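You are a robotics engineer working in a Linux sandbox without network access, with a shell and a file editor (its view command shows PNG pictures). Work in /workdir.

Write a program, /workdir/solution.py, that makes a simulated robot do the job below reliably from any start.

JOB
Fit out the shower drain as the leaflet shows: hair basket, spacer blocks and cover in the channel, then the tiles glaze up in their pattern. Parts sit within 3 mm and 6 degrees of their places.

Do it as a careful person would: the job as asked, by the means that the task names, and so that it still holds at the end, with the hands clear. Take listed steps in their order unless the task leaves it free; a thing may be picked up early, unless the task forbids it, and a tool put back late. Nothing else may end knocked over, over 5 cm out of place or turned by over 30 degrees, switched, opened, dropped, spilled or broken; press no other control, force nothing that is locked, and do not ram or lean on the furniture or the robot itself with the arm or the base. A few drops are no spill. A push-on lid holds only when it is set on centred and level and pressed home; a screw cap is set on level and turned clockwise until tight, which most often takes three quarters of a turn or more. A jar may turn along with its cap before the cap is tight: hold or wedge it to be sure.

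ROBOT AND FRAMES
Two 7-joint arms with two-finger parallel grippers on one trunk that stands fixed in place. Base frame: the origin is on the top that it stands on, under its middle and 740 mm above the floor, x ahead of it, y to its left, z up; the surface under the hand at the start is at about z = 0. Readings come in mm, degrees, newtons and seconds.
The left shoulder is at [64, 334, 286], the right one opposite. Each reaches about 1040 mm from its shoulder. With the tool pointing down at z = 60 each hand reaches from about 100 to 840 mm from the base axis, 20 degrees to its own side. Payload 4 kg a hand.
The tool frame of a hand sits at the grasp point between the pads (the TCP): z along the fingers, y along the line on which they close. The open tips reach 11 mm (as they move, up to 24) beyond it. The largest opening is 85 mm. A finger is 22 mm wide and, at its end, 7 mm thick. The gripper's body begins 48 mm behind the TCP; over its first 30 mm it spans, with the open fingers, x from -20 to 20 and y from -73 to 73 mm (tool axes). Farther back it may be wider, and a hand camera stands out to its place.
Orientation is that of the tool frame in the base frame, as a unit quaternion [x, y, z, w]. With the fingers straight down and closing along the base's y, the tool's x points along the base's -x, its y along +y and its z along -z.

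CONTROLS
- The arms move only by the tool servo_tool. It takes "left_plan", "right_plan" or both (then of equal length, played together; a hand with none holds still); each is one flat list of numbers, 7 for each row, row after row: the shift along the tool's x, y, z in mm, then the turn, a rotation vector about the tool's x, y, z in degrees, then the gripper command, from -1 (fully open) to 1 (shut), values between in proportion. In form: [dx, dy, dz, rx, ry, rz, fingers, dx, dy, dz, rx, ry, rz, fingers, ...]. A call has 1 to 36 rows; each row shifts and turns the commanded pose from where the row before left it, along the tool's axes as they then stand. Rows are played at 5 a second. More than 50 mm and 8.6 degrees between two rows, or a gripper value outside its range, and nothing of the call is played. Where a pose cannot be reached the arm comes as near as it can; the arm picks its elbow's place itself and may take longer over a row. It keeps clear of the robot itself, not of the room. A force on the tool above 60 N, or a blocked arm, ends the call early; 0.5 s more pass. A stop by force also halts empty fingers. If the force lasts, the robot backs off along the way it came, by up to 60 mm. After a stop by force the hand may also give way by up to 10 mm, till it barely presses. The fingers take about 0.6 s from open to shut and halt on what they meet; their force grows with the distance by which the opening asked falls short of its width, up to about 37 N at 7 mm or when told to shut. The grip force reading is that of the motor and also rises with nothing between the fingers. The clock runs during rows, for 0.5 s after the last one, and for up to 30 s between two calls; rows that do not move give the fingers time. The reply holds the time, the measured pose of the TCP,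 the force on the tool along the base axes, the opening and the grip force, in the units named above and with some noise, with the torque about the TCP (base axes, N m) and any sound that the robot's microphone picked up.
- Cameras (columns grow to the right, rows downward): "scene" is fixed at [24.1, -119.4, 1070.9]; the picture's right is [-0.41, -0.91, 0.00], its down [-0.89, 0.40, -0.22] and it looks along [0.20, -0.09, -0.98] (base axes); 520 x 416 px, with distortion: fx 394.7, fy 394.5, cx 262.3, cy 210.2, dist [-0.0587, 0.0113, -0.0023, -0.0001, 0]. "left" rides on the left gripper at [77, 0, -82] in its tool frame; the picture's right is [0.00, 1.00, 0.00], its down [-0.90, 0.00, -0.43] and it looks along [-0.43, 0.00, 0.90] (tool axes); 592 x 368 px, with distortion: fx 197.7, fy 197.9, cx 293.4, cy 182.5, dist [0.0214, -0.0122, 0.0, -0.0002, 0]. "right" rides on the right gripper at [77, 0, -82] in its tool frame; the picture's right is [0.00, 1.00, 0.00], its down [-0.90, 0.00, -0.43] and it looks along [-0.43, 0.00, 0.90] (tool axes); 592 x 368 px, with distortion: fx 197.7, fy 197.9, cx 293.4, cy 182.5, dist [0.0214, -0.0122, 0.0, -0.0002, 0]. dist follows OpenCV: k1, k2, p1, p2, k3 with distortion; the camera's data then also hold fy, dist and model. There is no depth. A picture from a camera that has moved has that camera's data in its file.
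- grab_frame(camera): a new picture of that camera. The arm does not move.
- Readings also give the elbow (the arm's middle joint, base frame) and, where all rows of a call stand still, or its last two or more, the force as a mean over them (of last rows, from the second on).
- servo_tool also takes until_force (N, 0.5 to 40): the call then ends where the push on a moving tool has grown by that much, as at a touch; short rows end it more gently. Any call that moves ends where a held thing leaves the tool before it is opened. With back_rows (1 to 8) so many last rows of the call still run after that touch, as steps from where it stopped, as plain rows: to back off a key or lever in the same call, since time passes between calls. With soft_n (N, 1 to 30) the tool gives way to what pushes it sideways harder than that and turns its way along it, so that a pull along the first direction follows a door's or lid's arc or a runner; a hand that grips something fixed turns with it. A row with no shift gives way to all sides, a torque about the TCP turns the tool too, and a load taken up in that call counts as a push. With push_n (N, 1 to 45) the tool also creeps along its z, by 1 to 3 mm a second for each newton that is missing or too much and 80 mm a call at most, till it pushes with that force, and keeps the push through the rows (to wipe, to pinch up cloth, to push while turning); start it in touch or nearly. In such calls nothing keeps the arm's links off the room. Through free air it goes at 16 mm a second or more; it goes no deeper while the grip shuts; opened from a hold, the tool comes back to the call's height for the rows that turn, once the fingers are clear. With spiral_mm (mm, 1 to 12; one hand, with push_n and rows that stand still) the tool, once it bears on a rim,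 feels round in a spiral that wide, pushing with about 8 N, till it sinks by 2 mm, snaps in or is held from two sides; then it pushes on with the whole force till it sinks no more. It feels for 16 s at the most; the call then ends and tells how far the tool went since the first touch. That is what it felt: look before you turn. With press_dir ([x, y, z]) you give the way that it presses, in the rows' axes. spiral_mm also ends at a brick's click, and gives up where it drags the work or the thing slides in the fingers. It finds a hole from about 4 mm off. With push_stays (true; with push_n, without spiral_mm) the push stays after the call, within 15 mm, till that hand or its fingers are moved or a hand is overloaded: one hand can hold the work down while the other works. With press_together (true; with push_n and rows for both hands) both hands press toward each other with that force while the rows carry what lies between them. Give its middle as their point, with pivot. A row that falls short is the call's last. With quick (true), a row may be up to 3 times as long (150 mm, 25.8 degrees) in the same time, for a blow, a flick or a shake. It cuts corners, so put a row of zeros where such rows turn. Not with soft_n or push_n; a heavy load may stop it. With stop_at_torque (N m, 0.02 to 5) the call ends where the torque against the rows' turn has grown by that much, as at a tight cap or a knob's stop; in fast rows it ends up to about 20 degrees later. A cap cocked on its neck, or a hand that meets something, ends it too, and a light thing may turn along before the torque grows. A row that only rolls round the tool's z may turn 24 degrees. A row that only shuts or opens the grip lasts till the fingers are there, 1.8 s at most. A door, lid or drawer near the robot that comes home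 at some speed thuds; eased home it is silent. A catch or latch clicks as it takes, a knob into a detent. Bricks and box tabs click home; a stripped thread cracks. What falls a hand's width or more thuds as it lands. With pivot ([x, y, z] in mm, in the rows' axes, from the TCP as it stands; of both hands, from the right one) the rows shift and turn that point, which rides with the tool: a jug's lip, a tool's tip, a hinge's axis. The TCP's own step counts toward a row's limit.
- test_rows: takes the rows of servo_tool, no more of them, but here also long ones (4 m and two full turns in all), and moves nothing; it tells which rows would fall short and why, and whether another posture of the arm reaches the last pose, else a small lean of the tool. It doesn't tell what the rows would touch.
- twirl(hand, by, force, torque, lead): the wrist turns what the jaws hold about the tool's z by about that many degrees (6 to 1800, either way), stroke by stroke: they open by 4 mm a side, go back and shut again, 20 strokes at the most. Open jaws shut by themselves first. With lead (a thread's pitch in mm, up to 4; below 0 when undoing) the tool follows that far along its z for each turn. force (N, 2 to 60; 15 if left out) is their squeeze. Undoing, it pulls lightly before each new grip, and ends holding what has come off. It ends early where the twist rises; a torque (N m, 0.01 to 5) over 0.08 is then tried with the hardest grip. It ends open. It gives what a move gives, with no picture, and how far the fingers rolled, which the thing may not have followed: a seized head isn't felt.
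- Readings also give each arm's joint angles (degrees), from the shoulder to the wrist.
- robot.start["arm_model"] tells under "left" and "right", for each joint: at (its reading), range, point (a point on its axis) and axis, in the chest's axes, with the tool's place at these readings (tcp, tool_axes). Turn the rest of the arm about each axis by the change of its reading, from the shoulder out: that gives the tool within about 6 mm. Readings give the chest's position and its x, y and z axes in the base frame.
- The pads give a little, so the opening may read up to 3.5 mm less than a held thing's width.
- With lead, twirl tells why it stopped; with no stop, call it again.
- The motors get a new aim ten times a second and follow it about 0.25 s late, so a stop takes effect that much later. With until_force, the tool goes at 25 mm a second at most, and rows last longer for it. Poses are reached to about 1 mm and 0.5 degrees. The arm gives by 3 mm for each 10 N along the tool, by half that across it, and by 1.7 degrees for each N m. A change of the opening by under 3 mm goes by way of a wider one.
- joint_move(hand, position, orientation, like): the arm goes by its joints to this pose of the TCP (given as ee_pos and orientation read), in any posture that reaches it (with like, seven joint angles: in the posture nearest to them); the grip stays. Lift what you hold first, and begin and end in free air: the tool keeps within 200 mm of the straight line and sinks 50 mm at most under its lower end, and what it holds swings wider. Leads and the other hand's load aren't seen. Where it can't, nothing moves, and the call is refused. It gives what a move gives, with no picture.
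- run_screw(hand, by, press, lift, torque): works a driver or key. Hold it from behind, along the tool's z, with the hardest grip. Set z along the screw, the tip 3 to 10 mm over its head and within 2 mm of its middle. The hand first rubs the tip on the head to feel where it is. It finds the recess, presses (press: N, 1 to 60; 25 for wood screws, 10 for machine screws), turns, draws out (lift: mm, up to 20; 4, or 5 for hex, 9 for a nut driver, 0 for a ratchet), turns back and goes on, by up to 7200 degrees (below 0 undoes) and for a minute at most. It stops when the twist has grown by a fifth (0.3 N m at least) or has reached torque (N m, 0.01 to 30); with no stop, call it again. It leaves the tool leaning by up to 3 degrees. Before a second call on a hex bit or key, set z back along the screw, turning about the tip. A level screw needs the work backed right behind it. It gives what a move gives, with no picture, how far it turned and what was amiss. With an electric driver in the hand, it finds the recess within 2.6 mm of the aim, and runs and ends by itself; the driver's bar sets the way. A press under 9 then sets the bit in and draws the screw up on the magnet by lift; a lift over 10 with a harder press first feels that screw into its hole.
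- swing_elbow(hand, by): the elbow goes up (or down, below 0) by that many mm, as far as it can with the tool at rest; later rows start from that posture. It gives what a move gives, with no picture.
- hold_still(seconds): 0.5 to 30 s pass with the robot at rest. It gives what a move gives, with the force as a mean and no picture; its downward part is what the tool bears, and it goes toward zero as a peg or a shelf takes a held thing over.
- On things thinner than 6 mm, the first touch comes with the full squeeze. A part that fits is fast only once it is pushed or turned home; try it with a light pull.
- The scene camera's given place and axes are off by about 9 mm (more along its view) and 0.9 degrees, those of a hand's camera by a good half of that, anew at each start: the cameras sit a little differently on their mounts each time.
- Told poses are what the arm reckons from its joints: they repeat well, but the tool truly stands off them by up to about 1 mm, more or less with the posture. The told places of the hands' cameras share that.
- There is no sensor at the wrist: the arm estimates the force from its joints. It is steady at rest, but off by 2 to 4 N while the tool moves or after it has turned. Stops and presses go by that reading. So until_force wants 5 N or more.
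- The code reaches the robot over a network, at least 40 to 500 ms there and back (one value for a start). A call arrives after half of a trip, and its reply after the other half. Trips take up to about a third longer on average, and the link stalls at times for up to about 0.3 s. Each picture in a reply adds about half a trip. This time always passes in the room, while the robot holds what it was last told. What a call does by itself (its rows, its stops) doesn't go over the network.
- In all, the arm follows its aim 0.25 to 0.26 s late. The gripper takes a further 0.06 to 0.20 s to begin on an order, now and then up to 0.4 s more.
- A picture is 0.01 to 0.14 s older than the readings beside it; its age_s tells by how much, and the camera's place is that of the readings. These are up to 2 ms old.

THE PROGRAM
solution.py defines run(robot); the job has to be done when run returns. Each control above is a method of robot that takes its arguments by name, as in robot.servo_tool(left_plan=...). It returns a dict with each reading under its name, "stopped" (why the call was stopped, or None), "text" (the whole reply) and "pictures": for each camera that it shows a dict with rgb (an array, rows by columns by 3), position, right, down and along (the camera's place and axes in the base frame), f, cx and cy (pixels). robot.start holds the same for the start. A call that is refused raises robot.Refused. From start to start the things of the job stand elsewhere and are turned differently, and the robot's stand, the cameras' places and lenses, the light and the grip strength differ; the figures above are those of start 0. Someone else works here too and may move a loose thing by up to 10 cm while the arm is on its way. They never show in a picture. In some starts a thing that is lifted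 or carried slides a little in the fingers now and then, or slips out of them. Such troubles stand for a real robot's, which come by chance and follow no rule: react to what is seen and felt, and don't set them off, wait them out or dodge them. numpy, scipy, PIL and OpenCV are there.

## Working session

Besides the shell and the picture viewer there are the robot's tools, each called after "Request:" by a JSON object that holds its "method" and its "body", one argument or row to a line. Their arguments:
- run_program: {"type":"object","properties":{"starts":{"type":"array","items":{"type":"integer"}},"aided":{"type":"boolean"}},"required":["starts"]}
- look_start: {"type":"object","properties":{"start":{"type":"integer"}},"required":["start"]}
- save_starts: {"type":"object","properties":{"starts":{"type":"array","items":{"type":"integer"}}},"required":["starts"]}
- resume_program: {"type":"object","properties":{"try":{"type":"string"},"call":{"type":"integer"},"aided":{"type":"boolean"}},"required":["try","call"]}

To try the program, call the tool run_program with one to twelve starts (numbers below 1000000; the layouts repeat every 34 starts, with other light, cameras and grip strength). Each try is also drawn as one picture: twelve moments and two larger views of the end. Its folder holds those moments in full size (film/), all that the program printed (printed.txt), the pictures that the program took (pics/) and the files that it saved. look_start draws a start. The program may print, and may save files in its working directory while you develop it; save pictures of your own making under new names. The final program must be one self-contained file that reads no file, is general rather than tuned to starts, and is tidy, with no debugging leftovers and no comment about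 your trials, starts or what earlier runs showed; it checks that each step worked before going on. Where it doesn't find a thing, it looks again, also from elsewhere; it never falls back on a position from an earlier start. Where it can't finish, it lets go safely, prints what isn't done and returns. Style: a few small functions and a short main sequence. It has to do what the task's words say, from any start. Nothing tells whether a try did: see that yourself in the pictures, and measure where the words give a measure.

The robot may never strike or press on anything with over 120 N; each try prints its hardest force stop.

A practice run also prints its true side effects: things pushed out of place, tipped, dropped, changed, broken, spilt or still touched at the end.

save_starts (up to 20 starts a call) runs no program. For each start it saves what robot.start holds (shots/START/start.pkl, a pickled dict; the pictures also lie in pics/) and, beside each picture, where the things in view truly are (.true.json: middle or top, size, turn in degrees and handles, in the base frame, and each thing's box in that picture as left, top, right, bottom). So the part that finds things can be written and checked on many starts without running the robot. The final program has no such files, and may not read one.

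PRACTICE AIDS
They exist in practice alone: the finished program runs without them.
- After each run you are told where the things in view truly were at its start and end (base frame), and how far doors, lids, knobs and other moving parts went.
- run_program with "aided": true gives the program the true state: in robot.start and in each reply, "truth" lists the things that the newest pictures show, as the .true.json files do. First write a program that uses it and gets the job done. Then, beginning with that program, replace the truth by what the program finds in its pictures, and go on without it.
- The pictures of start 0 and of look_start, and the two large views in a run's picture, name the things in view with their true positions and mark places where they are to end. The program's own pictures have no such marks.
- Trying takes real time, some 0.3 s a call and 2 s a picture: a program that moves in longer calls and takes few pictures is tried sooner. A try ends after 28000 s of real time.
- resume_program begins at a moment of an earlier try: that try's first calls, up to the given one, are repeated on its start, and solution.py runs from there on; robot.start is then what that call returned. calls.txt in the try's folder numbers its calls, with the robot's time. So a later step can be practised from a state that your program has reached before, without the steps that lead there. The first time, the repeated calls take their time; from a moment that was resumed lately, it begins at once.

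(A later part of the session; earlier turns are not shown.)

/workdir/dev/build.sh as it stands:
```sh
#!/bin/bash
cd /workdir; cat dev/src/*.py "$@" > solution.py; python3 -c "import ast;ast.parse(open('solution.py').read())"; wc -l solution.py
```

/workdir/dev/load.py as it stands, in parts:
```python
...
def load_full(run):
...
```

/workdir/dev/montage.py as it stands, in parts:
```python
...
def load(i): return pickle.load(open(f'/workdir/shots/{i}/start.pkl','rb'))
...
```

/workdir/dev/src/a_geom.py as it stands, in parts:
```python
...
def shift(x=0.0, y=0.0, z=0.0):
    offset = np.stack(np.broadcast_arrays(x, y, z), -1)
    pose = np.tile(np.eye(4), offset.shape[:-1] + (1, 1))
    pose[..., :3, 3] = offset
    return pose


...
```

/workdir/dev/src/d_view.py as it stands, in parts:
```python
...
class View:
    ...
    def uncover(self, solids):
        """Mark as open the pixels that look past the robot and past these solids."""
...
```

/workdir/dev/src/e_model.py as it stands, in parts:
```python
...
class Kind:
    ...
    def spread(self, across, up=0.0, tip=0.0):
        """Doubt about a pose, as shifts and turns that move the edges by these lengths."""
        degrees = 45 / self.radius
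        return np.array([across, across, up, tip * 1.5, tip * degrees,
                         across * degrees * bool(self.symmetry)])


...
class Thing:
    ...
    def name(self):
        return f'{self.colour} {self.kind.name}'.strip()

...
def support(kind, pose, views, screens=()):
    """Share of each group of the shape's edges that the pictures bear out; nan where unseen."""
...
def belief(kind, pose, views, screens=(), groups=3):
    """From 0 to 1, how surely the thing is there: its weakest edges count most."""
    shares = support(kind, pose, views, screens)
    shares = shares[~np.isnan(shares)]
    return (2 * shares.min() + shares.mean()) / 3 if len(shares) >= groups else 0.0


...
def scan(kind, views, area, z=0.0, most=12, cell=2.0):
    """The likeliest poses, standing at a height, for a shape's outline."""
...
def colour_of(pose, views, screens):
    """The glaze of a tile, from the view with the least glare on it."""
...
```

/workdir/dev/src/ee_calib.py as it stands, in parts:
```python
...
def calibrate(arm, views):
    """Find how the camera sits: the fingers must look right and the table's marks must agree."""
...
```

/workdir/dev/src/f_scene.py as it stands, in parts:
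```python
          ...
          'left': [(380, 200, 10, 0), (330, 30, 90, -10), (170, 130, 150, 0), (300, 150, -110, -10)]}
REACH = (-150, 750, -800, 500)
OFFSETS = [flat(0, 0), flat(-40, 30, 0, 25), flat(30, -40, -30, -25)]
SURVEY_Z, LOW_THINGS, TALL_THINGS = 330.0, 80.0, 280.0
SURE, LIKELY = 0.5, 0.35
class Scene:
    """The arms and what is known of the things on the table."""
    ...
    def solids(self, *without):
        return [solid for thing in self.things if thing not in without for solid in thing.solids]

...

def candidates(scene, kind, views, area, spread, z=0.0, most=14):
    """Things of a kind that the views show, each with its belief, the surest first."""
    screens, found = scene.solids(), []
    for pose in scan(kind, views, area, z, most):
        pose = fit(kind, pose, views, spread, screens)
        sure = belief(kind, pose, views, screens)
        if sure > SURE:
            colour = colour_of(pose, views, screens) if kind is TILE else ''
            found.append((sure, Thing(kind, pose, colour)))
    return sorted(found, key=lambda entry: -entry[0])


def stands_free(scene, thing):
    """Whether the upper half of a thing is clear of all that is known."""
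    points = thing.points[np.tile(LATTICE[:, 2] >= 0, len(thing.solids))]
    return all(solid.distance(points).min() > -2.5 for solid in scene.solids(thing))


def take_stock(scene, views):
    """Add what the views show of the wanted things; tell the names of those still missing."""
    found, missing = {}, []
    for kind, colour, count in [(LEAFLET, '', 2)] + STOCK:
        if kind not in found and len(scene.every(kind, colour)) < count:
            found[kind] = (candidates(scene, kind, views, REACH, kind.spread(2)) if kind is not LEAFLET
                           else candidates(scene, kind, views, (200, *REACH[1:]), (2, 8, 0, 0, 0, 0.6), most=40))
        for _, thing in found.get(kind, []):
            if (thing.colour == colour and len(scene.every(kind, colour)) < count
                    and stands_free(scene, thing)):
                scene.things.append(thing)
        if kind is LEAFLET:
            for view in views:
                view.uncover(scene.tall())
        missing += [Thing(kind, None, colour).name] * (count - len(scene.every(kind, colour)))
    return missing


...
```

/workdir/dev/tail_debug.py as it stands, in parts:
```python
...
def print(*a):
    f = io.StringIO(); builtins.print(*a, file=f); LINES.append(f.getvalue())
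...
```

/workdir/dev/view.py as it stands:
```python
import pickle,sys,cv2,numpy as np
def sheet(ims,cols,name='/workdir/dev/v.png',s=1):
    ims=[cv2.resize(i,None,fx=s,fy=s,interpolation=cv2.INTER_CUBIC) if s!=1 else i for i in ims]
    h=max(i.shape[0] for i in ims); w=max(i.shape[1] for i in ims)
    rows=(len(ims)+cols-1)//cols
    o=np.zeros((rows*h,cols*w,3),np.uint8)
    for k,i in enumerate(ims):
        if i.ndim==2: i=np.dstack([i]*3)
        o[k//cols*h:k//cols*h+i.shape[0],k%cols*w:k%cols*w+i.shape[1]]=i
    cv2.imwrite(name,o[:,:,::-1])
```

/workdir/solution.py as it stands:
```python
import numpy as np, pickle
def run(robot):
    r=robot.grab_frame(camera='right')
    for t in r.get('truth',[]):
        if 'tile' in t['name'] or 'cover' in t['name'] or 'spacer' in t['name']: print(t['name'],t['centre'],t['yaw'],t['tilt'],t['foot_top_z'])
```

View /workdir/dev/v.png

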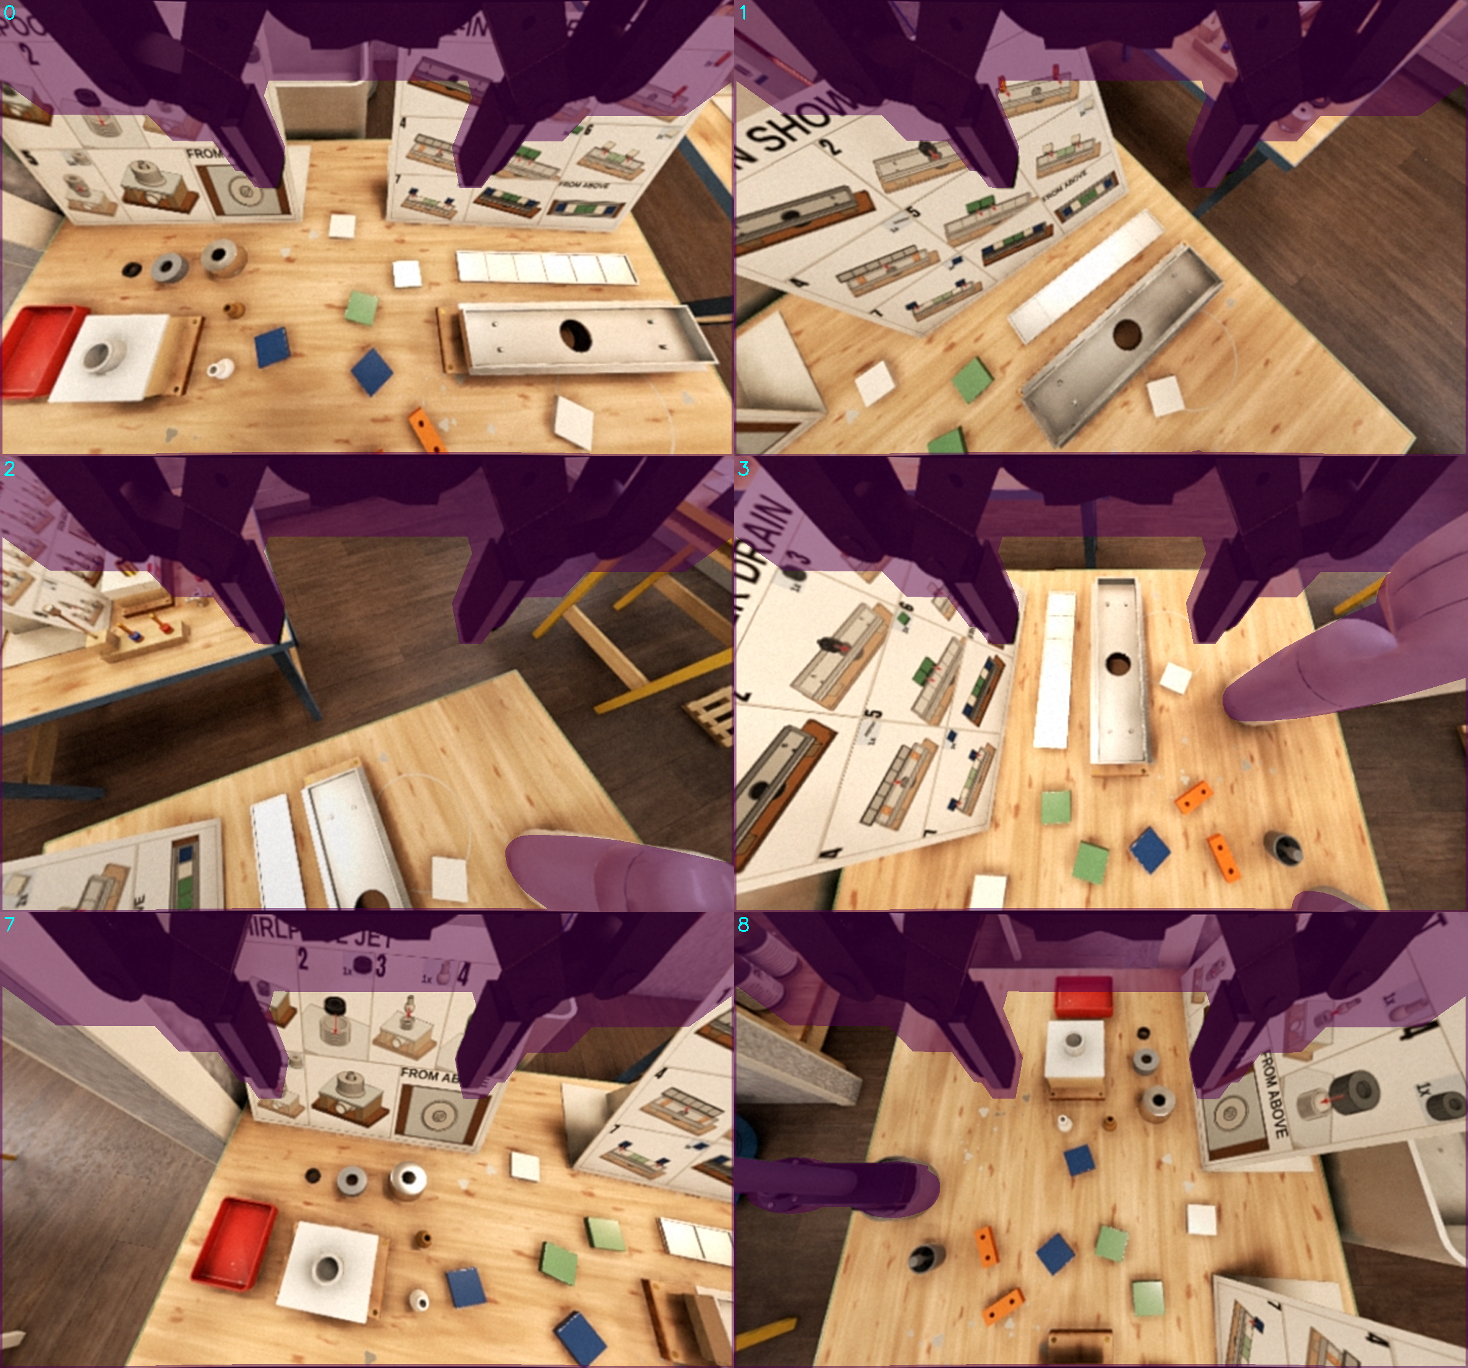

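```bash
cd /workdir && python3 - <<'EOF'
import re
p='dev/src/f_scene.py'; s=open(p).read()
old=s[s.index('def candidates('):s.index('def stands_free(')]
new='''def candidates(scene, kind, views, area, spread, z=0.0, most=14):
    """Things of a kind that the views show, each with its belief, the surest first."""
    screens, found = scene.solids(), []
    for pose in scan(kind, views, area, z, most):
        pose = fit(kind, pose, views, spread, screens)
        if kind is LEAFLET and support(kind, pose, views)[[0, 2]].max() > 0.6:
            lengthwise = pose @ shift(y=np.arange(-90, 90, 2.5))
            pose = max(lengthwise, key=lambda pose: belief(kind, pose, views))
            pose = fit(kind, pose, views, spread)
        sure = belief(kind, pose, views, screens)
        if sure > SURE:
            colour = colour_of(pose, views, screens) if kind is TILE else ''
            found.append((sure, Thing(kind, pose, colour)))
    return sorted(found, key=lambda entry: -entry[0])


'''
s=s.replace(old,new)
s=s.replace('''            found[kind] = (candidates(scene, kind, views, REACH, kind.spread(2)) if kind is not LEAFLET
                           else candidates(scene, kind, views, (200, *REACH[1:]), (2, 8, 0, 0, 0, 0.6), most=40))
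''','''            area, most = (FAR_SIDE, 40) if kind is LEAFLET else (REACH, 14)
            found[kind] = candidates(scene, kind, views, area, kind.spread(2), most=most)
''')
s=s.replace("REACH = (-150, 750, -800, 500)\n","REACH, FAR_SIDE = (-150, 750, -800, 500), (200, 750, -800, 500)\n")
open(p,'w').write(s)
EOF
cat > dev/t26.py <<'EOF'
exec(open('/workdir/dev/load.py').read())
for run in sys.argv[1:]:
    arms,V=load_full(run); V=V[:11]
    for h in SIDE: calibrate(arms[h],[v for v in V if v.arm.hand==h])
    sc=Scene.__new__(Scene); sc.things=[]
    for v in V: v.uncover([])
    t=time.time(); c=candidates(sc,LEAFLET,V,FAR_SIDE,LEAFLET.spread(2),most=40)
    print(run,sorted({('%.2f'%s,*th.pose[:2,3].round()) for s,th in c})[::-1],'%.0fs'%(time.time()-t))
    print(take_stock(sc,V),'%.0fs'%(time.time()-t))
    print(' '.join('%s %.2f'%(th.name[:8],belief(th.kind,th.pose,V,sc.solids(th))) for th in sc.things))
EOF
(python3 dev/t26.py 009_start8 009_start19 008_start6 > /tmp/a.txt 2>&1 &  python3 dev/t26.py 009_start17 009_start32 008_start8 > /tmp/b.txt 2>&1; wait); sed 's/np.float64//g' /tmp/a.txt /tmp/b.txt
```

```text
009_start8 [('0.85', (480.0), (-341.0)), ('0.80', (494.0), (236.0))] 25s
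[] 78s
leaflet 0.00 leaflet 0.00 channel 0.69 cover 0.60 hair bas 0.67 spacer b 0.72 spacer b 0.70 green ti 0.76 green ti 0.73 white ti 0.84 white ti 0.78 blue til 0.80 blue til 0.74
009_start19 [('0.86', (492.0), (-317.0)), ('0.81', (493.0), (236.0))] 19s
[] 69s
leaflet 0.00 leaflet 0.00 channel 0.71 cover 0.61 hair bas 0.67 spacer b 0.73 spacer b 0.72 green ti 0.75 green ti 0.73 white ti 0.84 white ti 0.79 blue til 0.77 blue til 0.77
008_start6 [('0.84', (443.0), (337.0)), ('0.60', (435.0), (-154.0)), ('0.59', (435.0), (-154.0))] 23s
[] 82s
leaflet 0.00 leaflet 0.00 channel 0.71 cover 0.58 hair bas 0.84 spacer b 0.73 spacer b 0.69 green ti 0.79 green ti 0.69 white ti 0.89 white ti 0.86 blue til 0.85 blue til 0.83
009_start17 [('0.82', (494.0), (-293.0)), ('0.75', (494.0), (236.0)), ('0.52', (494.0), (-151.0))] 25s
[] 79s
leaflet 0.00 leaflet 0.00 channel 0.71 cover 0.57 hair bas 0.73 spacer b 0.79 spacer b 0.77 green ti 0.81 green ti 0.74 white ti 0.87 white ti 0.83 blue til 0.86 blue til 0.86
009_start32 [('0.82', (494.0), (236.0)), ('0.78', (479.0), (-301.0))] 20s
[] 74s
leaflet 0.00 leaflet 0.00 channel 0.73 cover 0.65 hair bas 0.79 spacer b 0.78 spacer b 0.76 green ti 0.80 green ti 0.69 white ti 0.84 white ti 0.75 blue til 0.80 blue til 0.78
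008_start8 [('0.82', (480.0), (-340.0)), ('0.79', (494.0), (236.0))] 25s
[] 85s
leaflet 0.00 leaflet 0.00 channel 0.68 cover 0.60 hair bas 0.74 spacer b 0.76 spacer b 0.75 green ti 0.74 green ti 0.73 white ti 0.83 white ti 0.75 blue til 0.82 blue til 0.75
```

```bash
cd /workdir && sed -i 's/support(kind, pose, views)\[\[0, 2\]\].max() > 0.6/(support(kind, pose, views)[[0, 2]] > 0.6).any()/' dev/src/f_scene.py && dev/build.sh dev/tail_debug.py && (nohup python3 dev/t9.py > /tmp/t9.txt 2>&1 &) ; sleep 45; cat /tmp/t9.txt
```

```text
1402 solution.py
```

```bash
sleep 120; cat /tmp/t9.txt; ps aux | grep t9 | head
```

```text
agent     3866  0.0  0.0   4320  2652 ?        S    00:51   0:00 grep t9
```

Request:
{"method": "run_program", "body": {
  "starts": [8,19,17,32,16,31]
}}

```text
start 8: the program ran to its end; ended at 2057 s after 1146 calls; force stops 0; side effects: none; picture: runs/011_start8/film.png
truly, at the start (base frame, mm): hair basket middle [59.0, -104.0, 23.0], turned 168.0 degrees; spacer block middle [145.0, -90.0, 7.0], turned -159.0 degrees; spacer block middle [179.0, -173.0, 7.0], turned -58.0 degrees; drain cover middle [404.0, -401.0, 4.0], turned -92.0 degrees; blue mosaic tile middle [253.0, -101.0, 6.0], turned -49.0 degrees; white mosaic tile middle [191.0, -369.0, 6.0], turned -26.0 degrees; green mosaic tile middle [341.0, -86.0, 6.0], turned 164.0 degrees; green mosaic tile middle [395.0, -162.0, 6.0], turned -87.0 degrees; white mosaic tile middle [486.0, -51.0, 6.0], turned -4.0 degrees; blue mosaic tile middle [287.0, 48.0, 6.0], turned -161.0 degrees; drain leaflet middle [579.0, -348.0, 133.0], turned -94.0 degrees; furred jet nozzle middle [340.0, 112.0, 18.0], turned -90.0 degrees; chrome trim ring middle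 [425.0, 147.0, 17.0], turned -90.0 degrees; white jet nozzle middle [260.0, 112.0, 18.0], turned -90.0 degrees; jet leaflet middle [594.0, 237.0, 133.0], turned -90.0 degrees; retainer nut middle [410.0, 237.0, 11.0], turned -90.0 degrees
truly, at the end (base frame, mm): spacer block middle [295.0, -272.0, 53.0], turned -89.0 degrees; spacer block middle [296.0, -492.0, 53.0], turned -90.0 degrees; drain cover middle [293.0, -380.0, 64.0], turned 89.0 degrees; blue mosaic tile middle [296.0, -260.0, 71.0], turned -92.0 degrees; white mosaic tile middle [296.0, -308.0, 70.0], turned -1.0 degrees; green mosaic tile middle [293.0, -405.0, 70.0], turned -92.0 degrees; green mosaic tile middle [294.0, -355.0, 70.0], turned -91.0 degrees; white mosaic tile middle [292.0, -453.0, 70.0], turned 179.0 degrees; blue mosaic tile middle [286.0, 49.0, 6.0], turned -159.0 degrees; retainer nut middle [410.0, 237.0, 11.0], turned -90.0 degrees; seat ring middle [410.0, 307.0, 5.0], turned -90.0 degrees; red scrap tray middle [290.0, 389.0, 13.0], turned -90.0 degrees; jet leaflet middle [594.0, 237.0, 133.0], turned -90.0 degrees; chrome trim ring middle [425.0, 147.0, 17.0], turned -90.0 degrees; furred jet nozzle middle [340.0, 112.0, 18.0], turned -90.0 degrees; white jet nozzle middle [260.0, 112.0, 18.0], turned -90.0 degrees
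 201.9 TROUBLE the way to the place of the hair basket is blocked
 264.3  v25 held hair basket (295.5 -384.7 101.2 | 119.9) SLID [-1.07  1.92  1.9 ] b 0.61
 267.0  v26 held hair basket (294.6 -382.6 59.1 | 120.0) SLID [-1.2   2.36  1.7 ] b 0.65
 278.4  v27 held hair basket (291.4 -376.9 23.2 | 120.0) SLID [  5.33   1.   -10.41] b 0.38
 295.0  v29 held hair basket (296.2 -385.5 51.0 | 119.7) SLID [-0.94  1.97  1.49] b 0.57
 306.4  v30 held hair basket (290.9 -377.8 24.8 | 120.1) SLID [  5.58   1.92 -10.94] b 0.36
 315.0 TROUBLE the hair basket does not go down into its place
 703.0  v72 held green tile (296.1 -416.1 82.0 | 89.8) SLID [ -8.69   1.6  -12.56] b 0.44
 710.9  v73 held green tile (

start 19: the program ran to its end; ended at 1524 s after 788 calls; force stops 1, the hardest at 64 N; side effects: none; picture: runs/011_start19/film.png
truly, at the start (base frame, mm): hair basket middle [95.0, -108.0, 23.0], turned -164.0 degrees; spacer block middle [172.0, -290.0, 7.0], turned -149.0 degrees; spacer block middle [439.0, -73.0, 7.0], turned -143.0 degrees; drain cover middle [418.0, -435.0, 4.0], turned 77.0 degrees; blue mosaic tile middle [310.0, 40.0, 6.0], turned 115.0 degrees; white mosaic tile middle [424.0, 35.0, 6.0], turned 128.0 degrees; green mosaic tile middle [407.0, -192.0, 6.0], turned 23.0 degrees; green mosaic tile middle [139.0, 67.0, 6.0], turned 82.0 degrees; white mosaic tile middle [207.0, -163.0, 6.0], turned 74.0 degrees; blue mosaic tile middle [330.0, -70.0, 6.0], turned -131.0 degrees; jet leaflet middle [594.0, 237.0, 133.0], turned -90.0 degrees; chrome trim ring middle [425.0, 147.0, 17.0], turned -90.0 degrees; drain leaflet middle [592.0, -318.0, 133.0], turned -90.0 degrees; furred jet nozzle middle [340.0, 112.0, 18.0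], turned -90.0 degrees; retainer nut middle [410.0, 237.0, 11.0], turned -90.0 degrees; white jet nozzle middle [260.0, 112.0, 18.0], turned -90.0 degrees
truly, at the end (base frame, mm): spacer block middle [295.0, -493.0, 53.0], turned 90.0 degrees; spacer block middle [294.0, -272.0, 53.0], turned -90.0 degrees; drain cover middle [294.0, -380.0, 64.0], turned -90.0 degrees; blue mosaic tile middle [234.0, 23.0, 6.0], turned 115.0 degrees; white mosaic tile middle [294.0, -452.0, 70.0], turned 0.0 degrees; green mosaic tile middle [294.0, -404.0, 70.0], turned -90.0 degrees; green mosaic tile middle [294.0, -354.0, 70.0], turned -90.0 degrees; white mosaic tile middle [295.0, -306.0, 70.0], turned 0.0 degrees; blue mosaic tile middle [294.0, -257.0, 70.0], turned -180.0 degrees; retainer nut middle [410.0, 237.0, 11.0], turned -90.0 degrees; seat ring middle [410.0, 307.0, 5.0], turned -90.0 degrees; red scrap tray middle [290.0, 389.0, 13.0], turned -90.0 degrees; jet leaflet middle [594.0, 237.0, 133.0], turned -90.0 degrees; chrome trim ring middle [425.0, 147.0, 17.0], turned -90.0 degrees; furred jet nozzle middle [340.0, 112.0, 18.0], turned -90.0 degrees; white jet nozzle middle [260.0, 112.0, 18.0], turned -90.0 degrees
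 535.6  v54 held green tile (295.1 -360.8 104.0 | 89.7) SLID [-0.46  3.43 -3.67] b 0.78
 729.6  v81 held blue tile (294.4 -515.2 83.7 | 89.5) SLID [ -7.69   5.08 -12.5 ] b 0.68
 737.0  v82 held blue tile (294.5 -498.0 78.3 | 89.8) SLID [ 0.46  1.75 -9.25] b 0.73
 743.5  v83 held blue tile (294.6 -512.3 82.4 | 90.0) SLID [ -3.2    4.48 -25.46] b 0.61
 750.1  v84 held blue tile (292.2 -504.7 83.9 | 90.0) SLID [ -0.73   5.36 -13.42] b 0.73
 756.5 TROUBLE the blue tile does not go down into its place
 823.5  v90 held blue tile (294.7 -508.9 102.2 | 89.7) SLID [-1.66  2.13  2.46] b 0.72
 825.2  v91 held blue tile (293.8 -508.0 80.0 | 89.6) SLID [-2.91  1.38 -8.72] b 0.64
 831.3  v92 held blue til

start 17: the program ran to its end; ended at 2647 s after 1369 calls; force stops 0; side effects: none; picture: runs/011_start17/film.png
truly, at the start (base frame, mm): hair basket middle [69.0, -71.0, 23.0], turned -61.0 degrees; spacer block middle [391.0, 57.0, 7.0], turned 116.0 degrees; spacer block middle [126.0, -187.0, 7.0], turned -35.0 degrees; drain cover middle [383.0, -369.0, 4.0], turned -84.0 degrees; blue mosaic tile middle [429.0, -84.0, 6.0], turned -121.0 degrees; white mosaic tile middle [255.0, -25.0, 6.0], turned 67.0 degrees; green mosaic tile middle [314.0, -131.0, 6.0], turned -32.0 degrees; green mosaic tile middle [143.0, -105.0, 6.0], turned -168.0 degrees; white mosaic tile middle [461.0, -247.0, 6.0], turned -179.0 degrees; blue mosaic tile middle [509.0, -30.0, 6.0], turned -176.0 degrees; chrome trim ring middle [425.0, 147.0, 17.0], turned -90.0 degrees; drain leaflet middle [594.0, -293.0, 133.0], turned -90.0 degrees; furred jet nozzle middle [340.0, 112.0, 18.0], turned -90.0 degrees; tall trim bell middle [370.0, -905.0, 18.0], turned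 -90.0 degrees; jet leaflet middle [594.0, 237.0, 133.0], turned -90.0 degrees; red cartridge middle [520.0, -920.0, 35.0], turned -90.0 degrees
truly, at the end (base frame, mm): spacer block middle [295.0, -273.0, 53.0], turned 90.0 degrees; drain cover middle [289.0, -379.0, 64.0], turned -90.0 degrees; blue mosaic tile middle [289.0, -257.0, 70.0], turned 180.0 degrees; white mosaic tile middle [290.0, -307.0, 70.0], turned 0.0 degrees; green mosaic tile middle [289.0, -403.0, 71.0], turned -180.0 degrees; green mosaic tile middle [289.0, -356.0, 70.0], turned -180.0 degrees; white mosaic tile middle [289.0, -452.0, 70.0], turned -90.0 degrees; blue mosaic tile middle [515.0, -29.0, 6.0], turned -177.0 degrees; retainer nut middle [410.0, 237.0, 11.0], turned -90.0 degrees; seat ring middle [410.0, 307.0, 5.0], turned -90.0 degrees; red scrap tray middle [290.0, 389.0, 13.0], turned -90.0 degrees; jet leaflet middle [594.0, 237.0, 133.0], turned -90.0 degrees; chrome trim ring middle [425.0, 147.0, 17.0], turned -90.0 degrees; furred jet nozzle middle [340.0, 112.0, 18.0], turned -90.0 degrees; white jet nozzle middle [260.0, 112.0, 18.0], turned -90.0 degrees
 555.3  v58 held green tile (294.1 -415.9 78.6 | 89.1) SLID [-8.21 -1.52 -7.72] b 0.30
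 563.7  v59 held green tile (292.6 -402.6 76.6 | 89.2) SLID [-2.54  0.83 -1.12] b 0.31
 570.3  v60 held green tile (294.8 -402.8 83.4 | 89.5) SLID [  1.51   5.04 -20.6 ] b 0.65
 576.8  v61 held green tile (295.8 -412.7 75.2 | 89.5) SLID [ 0.38 -1.21 -8.73] b 0.31
 684.6 TROUBLE the white tile does not go down into its place
 831.6  v93 held blue tile (295.0 -265.4 81.4 | 89.4) SLID [ -3.72   0.92 -24.36] b 0.46
 848.0  v95 held blue tile (294.9 -262.4 78.2 | 89.7) SLID [ -1.14   0.37 -12.04] b 0.54
 855.3  v96 held blue tile (294.7 -262.8 77.3 | 89.6) SLID [ -0.58  -0.48 -25.69] b 0.54
 862.2  v97 held blu

start 32: the program ran to its end; ended at 1927 s after 1001 calls; force stops 0; side effects: none; picture: runs/011_start32/film.png
truly, at the start (base frame, mm): hair basket middle [401.0, 41.0, 23.0], turned -48.0 degrees; spacer block middle [321.0, -58.0, 7.0], turned -158.0 degrees; spacer block middle [180.0, -234.0, 7.0], turned 85.0 degrees; drain cover middle [423.0, -380.0, 4.0], turned -88.0 degrees; blue mosaic tile middle [398.0, -63.0, 6.0], turned 84.0 degrees; white mosaic tile middle [318.0, 26.0, 6.0], turned -167.0 degrees; green mosaic tile middle [436.0, -131.0, 6.0], turned -87.0 degrees; green mosaic tile middle [206.0, -435.0, 6.0], turned -56.0 degrees; white mosaic tile middle [121.0, -53.0, 6.0], turned -76.0 degrees; blue mosaic tile middle [345.0, -150.0, 6.0], turned 35.0 degrees; drain leaflet middle [579.0, -300.0, 133.0], turned -89.0 degrees; chrome trim ring middle [425.0, 147.0, 17.0], turned -90.0 degrees; jet leaflet middle [594.0, 237.0, 133.0], turned -90.0 degrees; furred jet nozzle middle [340.0, 112.0, 18.0], turned -90.0 degrees; retainer nut middle [410.0, 237.0, 11.0], turned -90.0 degrees; white jet nozzle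 middle [260.0, 112.0, 18.0], turned -90.0 degrees
truly, at the end (base frame, mm): spacer block middle [296.0, -274.0, 53.0], turned -91.0 degrees; spacer block middle [295.0, -494.0, 53.0], turned -90.0 degrees; drain cover middle [295.0, -382.0, 64.0], turned -92.0 degrees; blue mosaic tile middle [299.0, -269.0, 76.0], turned -179.0 degrees; white mosaic tile middle [298.0, -310.0, 70.0], turned 178.0 degrees; green mosaic tile middle [296.0, -357.0, 70.0], turned 178.0 degrees; green mosaic tile middle [294.0, -407.0, 70.0], turned -2.0 degrees; white mosaic tile middle [293.0, -455.0, 70.0], turned 178.0 degrees; blue mosaic tile middle [290.0, -504.0, 70.0], turned -91.0 degrees; retainer nut middle [410.0, 237.0, 11.0], turned -90.0 degrees; seat ring middle [410.0, 307.0, 5.0], turned -90.0 degrees; red scrap tray middle [290.0, 389.0, 13.0], turned -90.0 degrees; jet leaflet middle [594.0, 237.0, 133.0], turned -90.0 degrees; chrome trim ring middle [425.0, 147.0, 17.0], turned -90.0 degrees; furred jet nozzle middle [340.0, 112.0, 18.0], turned -90.0 degrees; white jet nozzle middle [260.0, 112.0, 18.0], turned -90.0 degrees
 201.1 TROUBLE the hair basket is not where it was
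 720.4  v84 held blue tile (294.2 -265.0 78.1 | 89.9) SLID [-3.42  1.7  -8.14] b 0.64
 734.1  v86 held blue tile (295.3 -264.9 79.6 | 90.2) SLID [ -2.45   2.1  -26.21] b 0.54
 741.7  v87 held blue tile (293.3 -257.1 80.9 | 90.1) SLID [ 1.18  0.67 -5.21] b 0.84
 748.8 TROUBLE the blue tile does not go down into its place
 819.3  v94 held blue tile (294.6 -263.3 80.2 | 90.0) SLID [ -1.98  -0.21 -24.97] b 0.50
 834.4  v96 held blue tile (294.5 -263.0 79.5 | 90.0) SLID [ -2.75   2.12 -24.98] b 0.60
 841.8  v97 held blue tile (295.6 -259.0 80.1 | 90.2) SLID [  2.03   0.63 -10.6 ] b 0.64
 848.6  v98 held blue tile (293.1 -266.5 85.1 | 89.8) SLID [

start 16: the program ran to its end; ended at 306 s after 82 calls; force stops 0; side effects: none; picture: runs/011_start16/film.png
truly, at the start (base frame, mm): hair basket middle [255.0, 56.0, 23.0], turned -80.0 degrees; spacer block middle [234.0, -63.0, 7.0], turned -123.0 degrees; spacer block middle [235.0, -399.0, 7.0], turned -175.0 degrees; drain cover middle [406.0, -396.0, 4.0], turned -88.0 degrees; blue mosaic tile middle [387.0, -56.0, 6.0], turned -66.0 degrees; white mosaic tile middle [238.0, -139.0, 6.0], turned -38.0 degrees; green mosaic tile middle [172.0, -430.0, 6.0], turned -159.0 degrees; green mosaic tile middle [92.0, -120.0, 6.0], turned -40.0 degrees; white mosaic tile middle [350.0, -166.0, 6.0], turned 79.0 degrees; blue mosaic tile middle [397.0, 38.0, 6.0], turned -11.0 degrees; drain leaflet middle [567.0, -284.0, 133.0], turned -87.0 degrees; chrome trim ring middle [425.0, 147.0, 17.0], turned -90.0 degrees; jet leaflet middle [594.0, 237.0, 133.0], turned -90.0 degrees; furred jet nozzle middle [340.0, 112.0, 18.0], turned -90.0 degrees; retainer nut middle [410.0, 237.0, 11.0], turned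 -90.0 degrees; white jet nozzle middle [260.0, 112.0, 18.0], turned -90.0 degrees
truly, at the end (base frame, mm): hair basket middle [255.0, 56.0, 23.0], turned -80.0 degrees; spacer block middle [234.0, -63.0, 7.0], turned -123.0 degrees; spacer block middle [235.0, -399.0, 7.0], turned -175.0 degrees; drain cover middle [406.0, -396.0, 4.0], turned -88.0 degrees; blue mosaic tile middle [387.0, -56.0, 6.0], turned -66.0 degrees; white mosaic tile middle [238.0, -139.0, 6.0], turned -38.0 degrees; green mosaic tile middle [172.0, -430.0, 6.0], turned -159.0 degrees; green mosaic tile middle [92.0, -120.0, 6.0], turned -40.0 degrees; white mosaic tile middle [350.0, -166.0, 6.0], turned 79.0 degrees; blue mosaic tile middle [397.0, 38.0, 6.0], turned -11.0 degrees; retainer nut middle [410.0, 237.0, 11.0], turned -90.0 degrees; seat ring middle [410.0, 307.0, 5.0], turned -90.0 degrees; red scrap tray middle [290.0, 389.0, 13.0], turned -90.0 degrees; jet leaflet middle [594.0, 237.0, 133.0], turned -90.0 degrees; chrome trim ring middle [425.0, 147.0, 17.0], turned -90.0 degrees; furred jet nozzle middle [340.0, 112.0, 18.0], turned -90.0 degrees
 277.2 TROUBLE not found: spacer block
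Not finished: not found: spacer block.
channel (295.3 -382.8 0.0 | -90.0) views 32 t  305.9

start 31: the program ran to its end; ended at 824 s after 401 calls; force stops 0; side effects: none; picture: runs/011_start31/film.png
truly, at the start (base frame, mm): hair basket middle [95.0, -47.0, 23.0], turned 1.0 degrees; spacer block middle [325.0, -112.0, 7.0], turned -55.0 degrees; spacer block middle [155.0, 35.0, 7.0], turned -140.0 degrees; drain cover middle [443.0, -365.0, 4.0], turned -85.0 degrees; blue mosaic tile middle [288.0, 43.0, 6.0], turned -16.0 degrees; white mosaic tile middle [243.0, -37.0, 6.0], turned 96.0 degrees; green mosaic tile middle [431.0, -112.0, 6.0], turned -88.0 degrees; green mosaic tile middle [238.0, -140.0, 6.0], turned -125.0 degrees; white mosaic tile middle [360.0, -42.0, 6.0], turned 17.0 degrees; blue mosaic tile middle [582.0, -48.0, 6.0], turned -90.0 degrees; chrome trim ring middle [425.0, 147.0, 17.0], turned -90.0 degrees; jet leaflet middle [594.0, 237.0, 133.0], turned -90.0 degrees; furred jet nozzle middle [340.0, 112.0, 18.0], turned -90.0 degrees; drain leaflet middle [596.0, -316.0, 133.0], turned -91.0 degrees; retainer nut middle [410.0, 237.0, 11.0], turned -90.0 degrees; white jet nozzle middle [260.0, 112.0, 18.0], turned -90.0 degrees
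truly, at the end (base frame, mm): hair basket middle [294.0, -383.0, 35.0], turned 30.0 degrees; spacer block middle [294.0, -272.0, 53.0], turned 90.0 degrees; spacer block middle [294.0, -493.0, 53.0], turned 90.0 degrees; drain cover middle [295.0, -384.0, 64.0], turned -90.0 degrees; blue mosaic tile middle [295.0, -261.0, 70.0], turned -91.0 degrees; white mosaic tile middle [295.0, -311.0, 70.0], turned 90.0 degrees; green mosaic tile middle [296.0, -359.0, 70.0], turned -90.0 degrees; green mosaic tile middle [295.0, -408.0, 70.0], turned 90.0 degrees; white mosaic tile middle [295.0, -457.0, 70.0], turned -90.0 degrees; blue mosaic tile middle [295.0, -506.0, 70.0], turned 90.0 degrees; retainer nut middle [410.0, 237.0, 11.0], turned -90.0 degrees; seat ring middle [410.0, 307.0, 5.0], turned -90.0 degrees; red scrap tray middle [290.0, 389.0, 13.0], turned -90.0 degrees; jet leaflet middle [594.0, 237.0, 133.0], turned -90.0 degrees; chrome trim ring middle [425.0, 147.0, 17.0], turned -90.0 degrees; furred jet nozzle middle [340.0, 112.0, 18.0], turned -90.0 degrees
 521.8  v54 held green tile (294.6 -407.5 98.0 | 90.2) SLID [ 1.53 -1.61 -1.77] b 0.48
 725.7 TROUBLE the blue tile is not seen where it was put
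channel (294.8 -383.3 0.0 | -90.1) views 89 t  824.0
```

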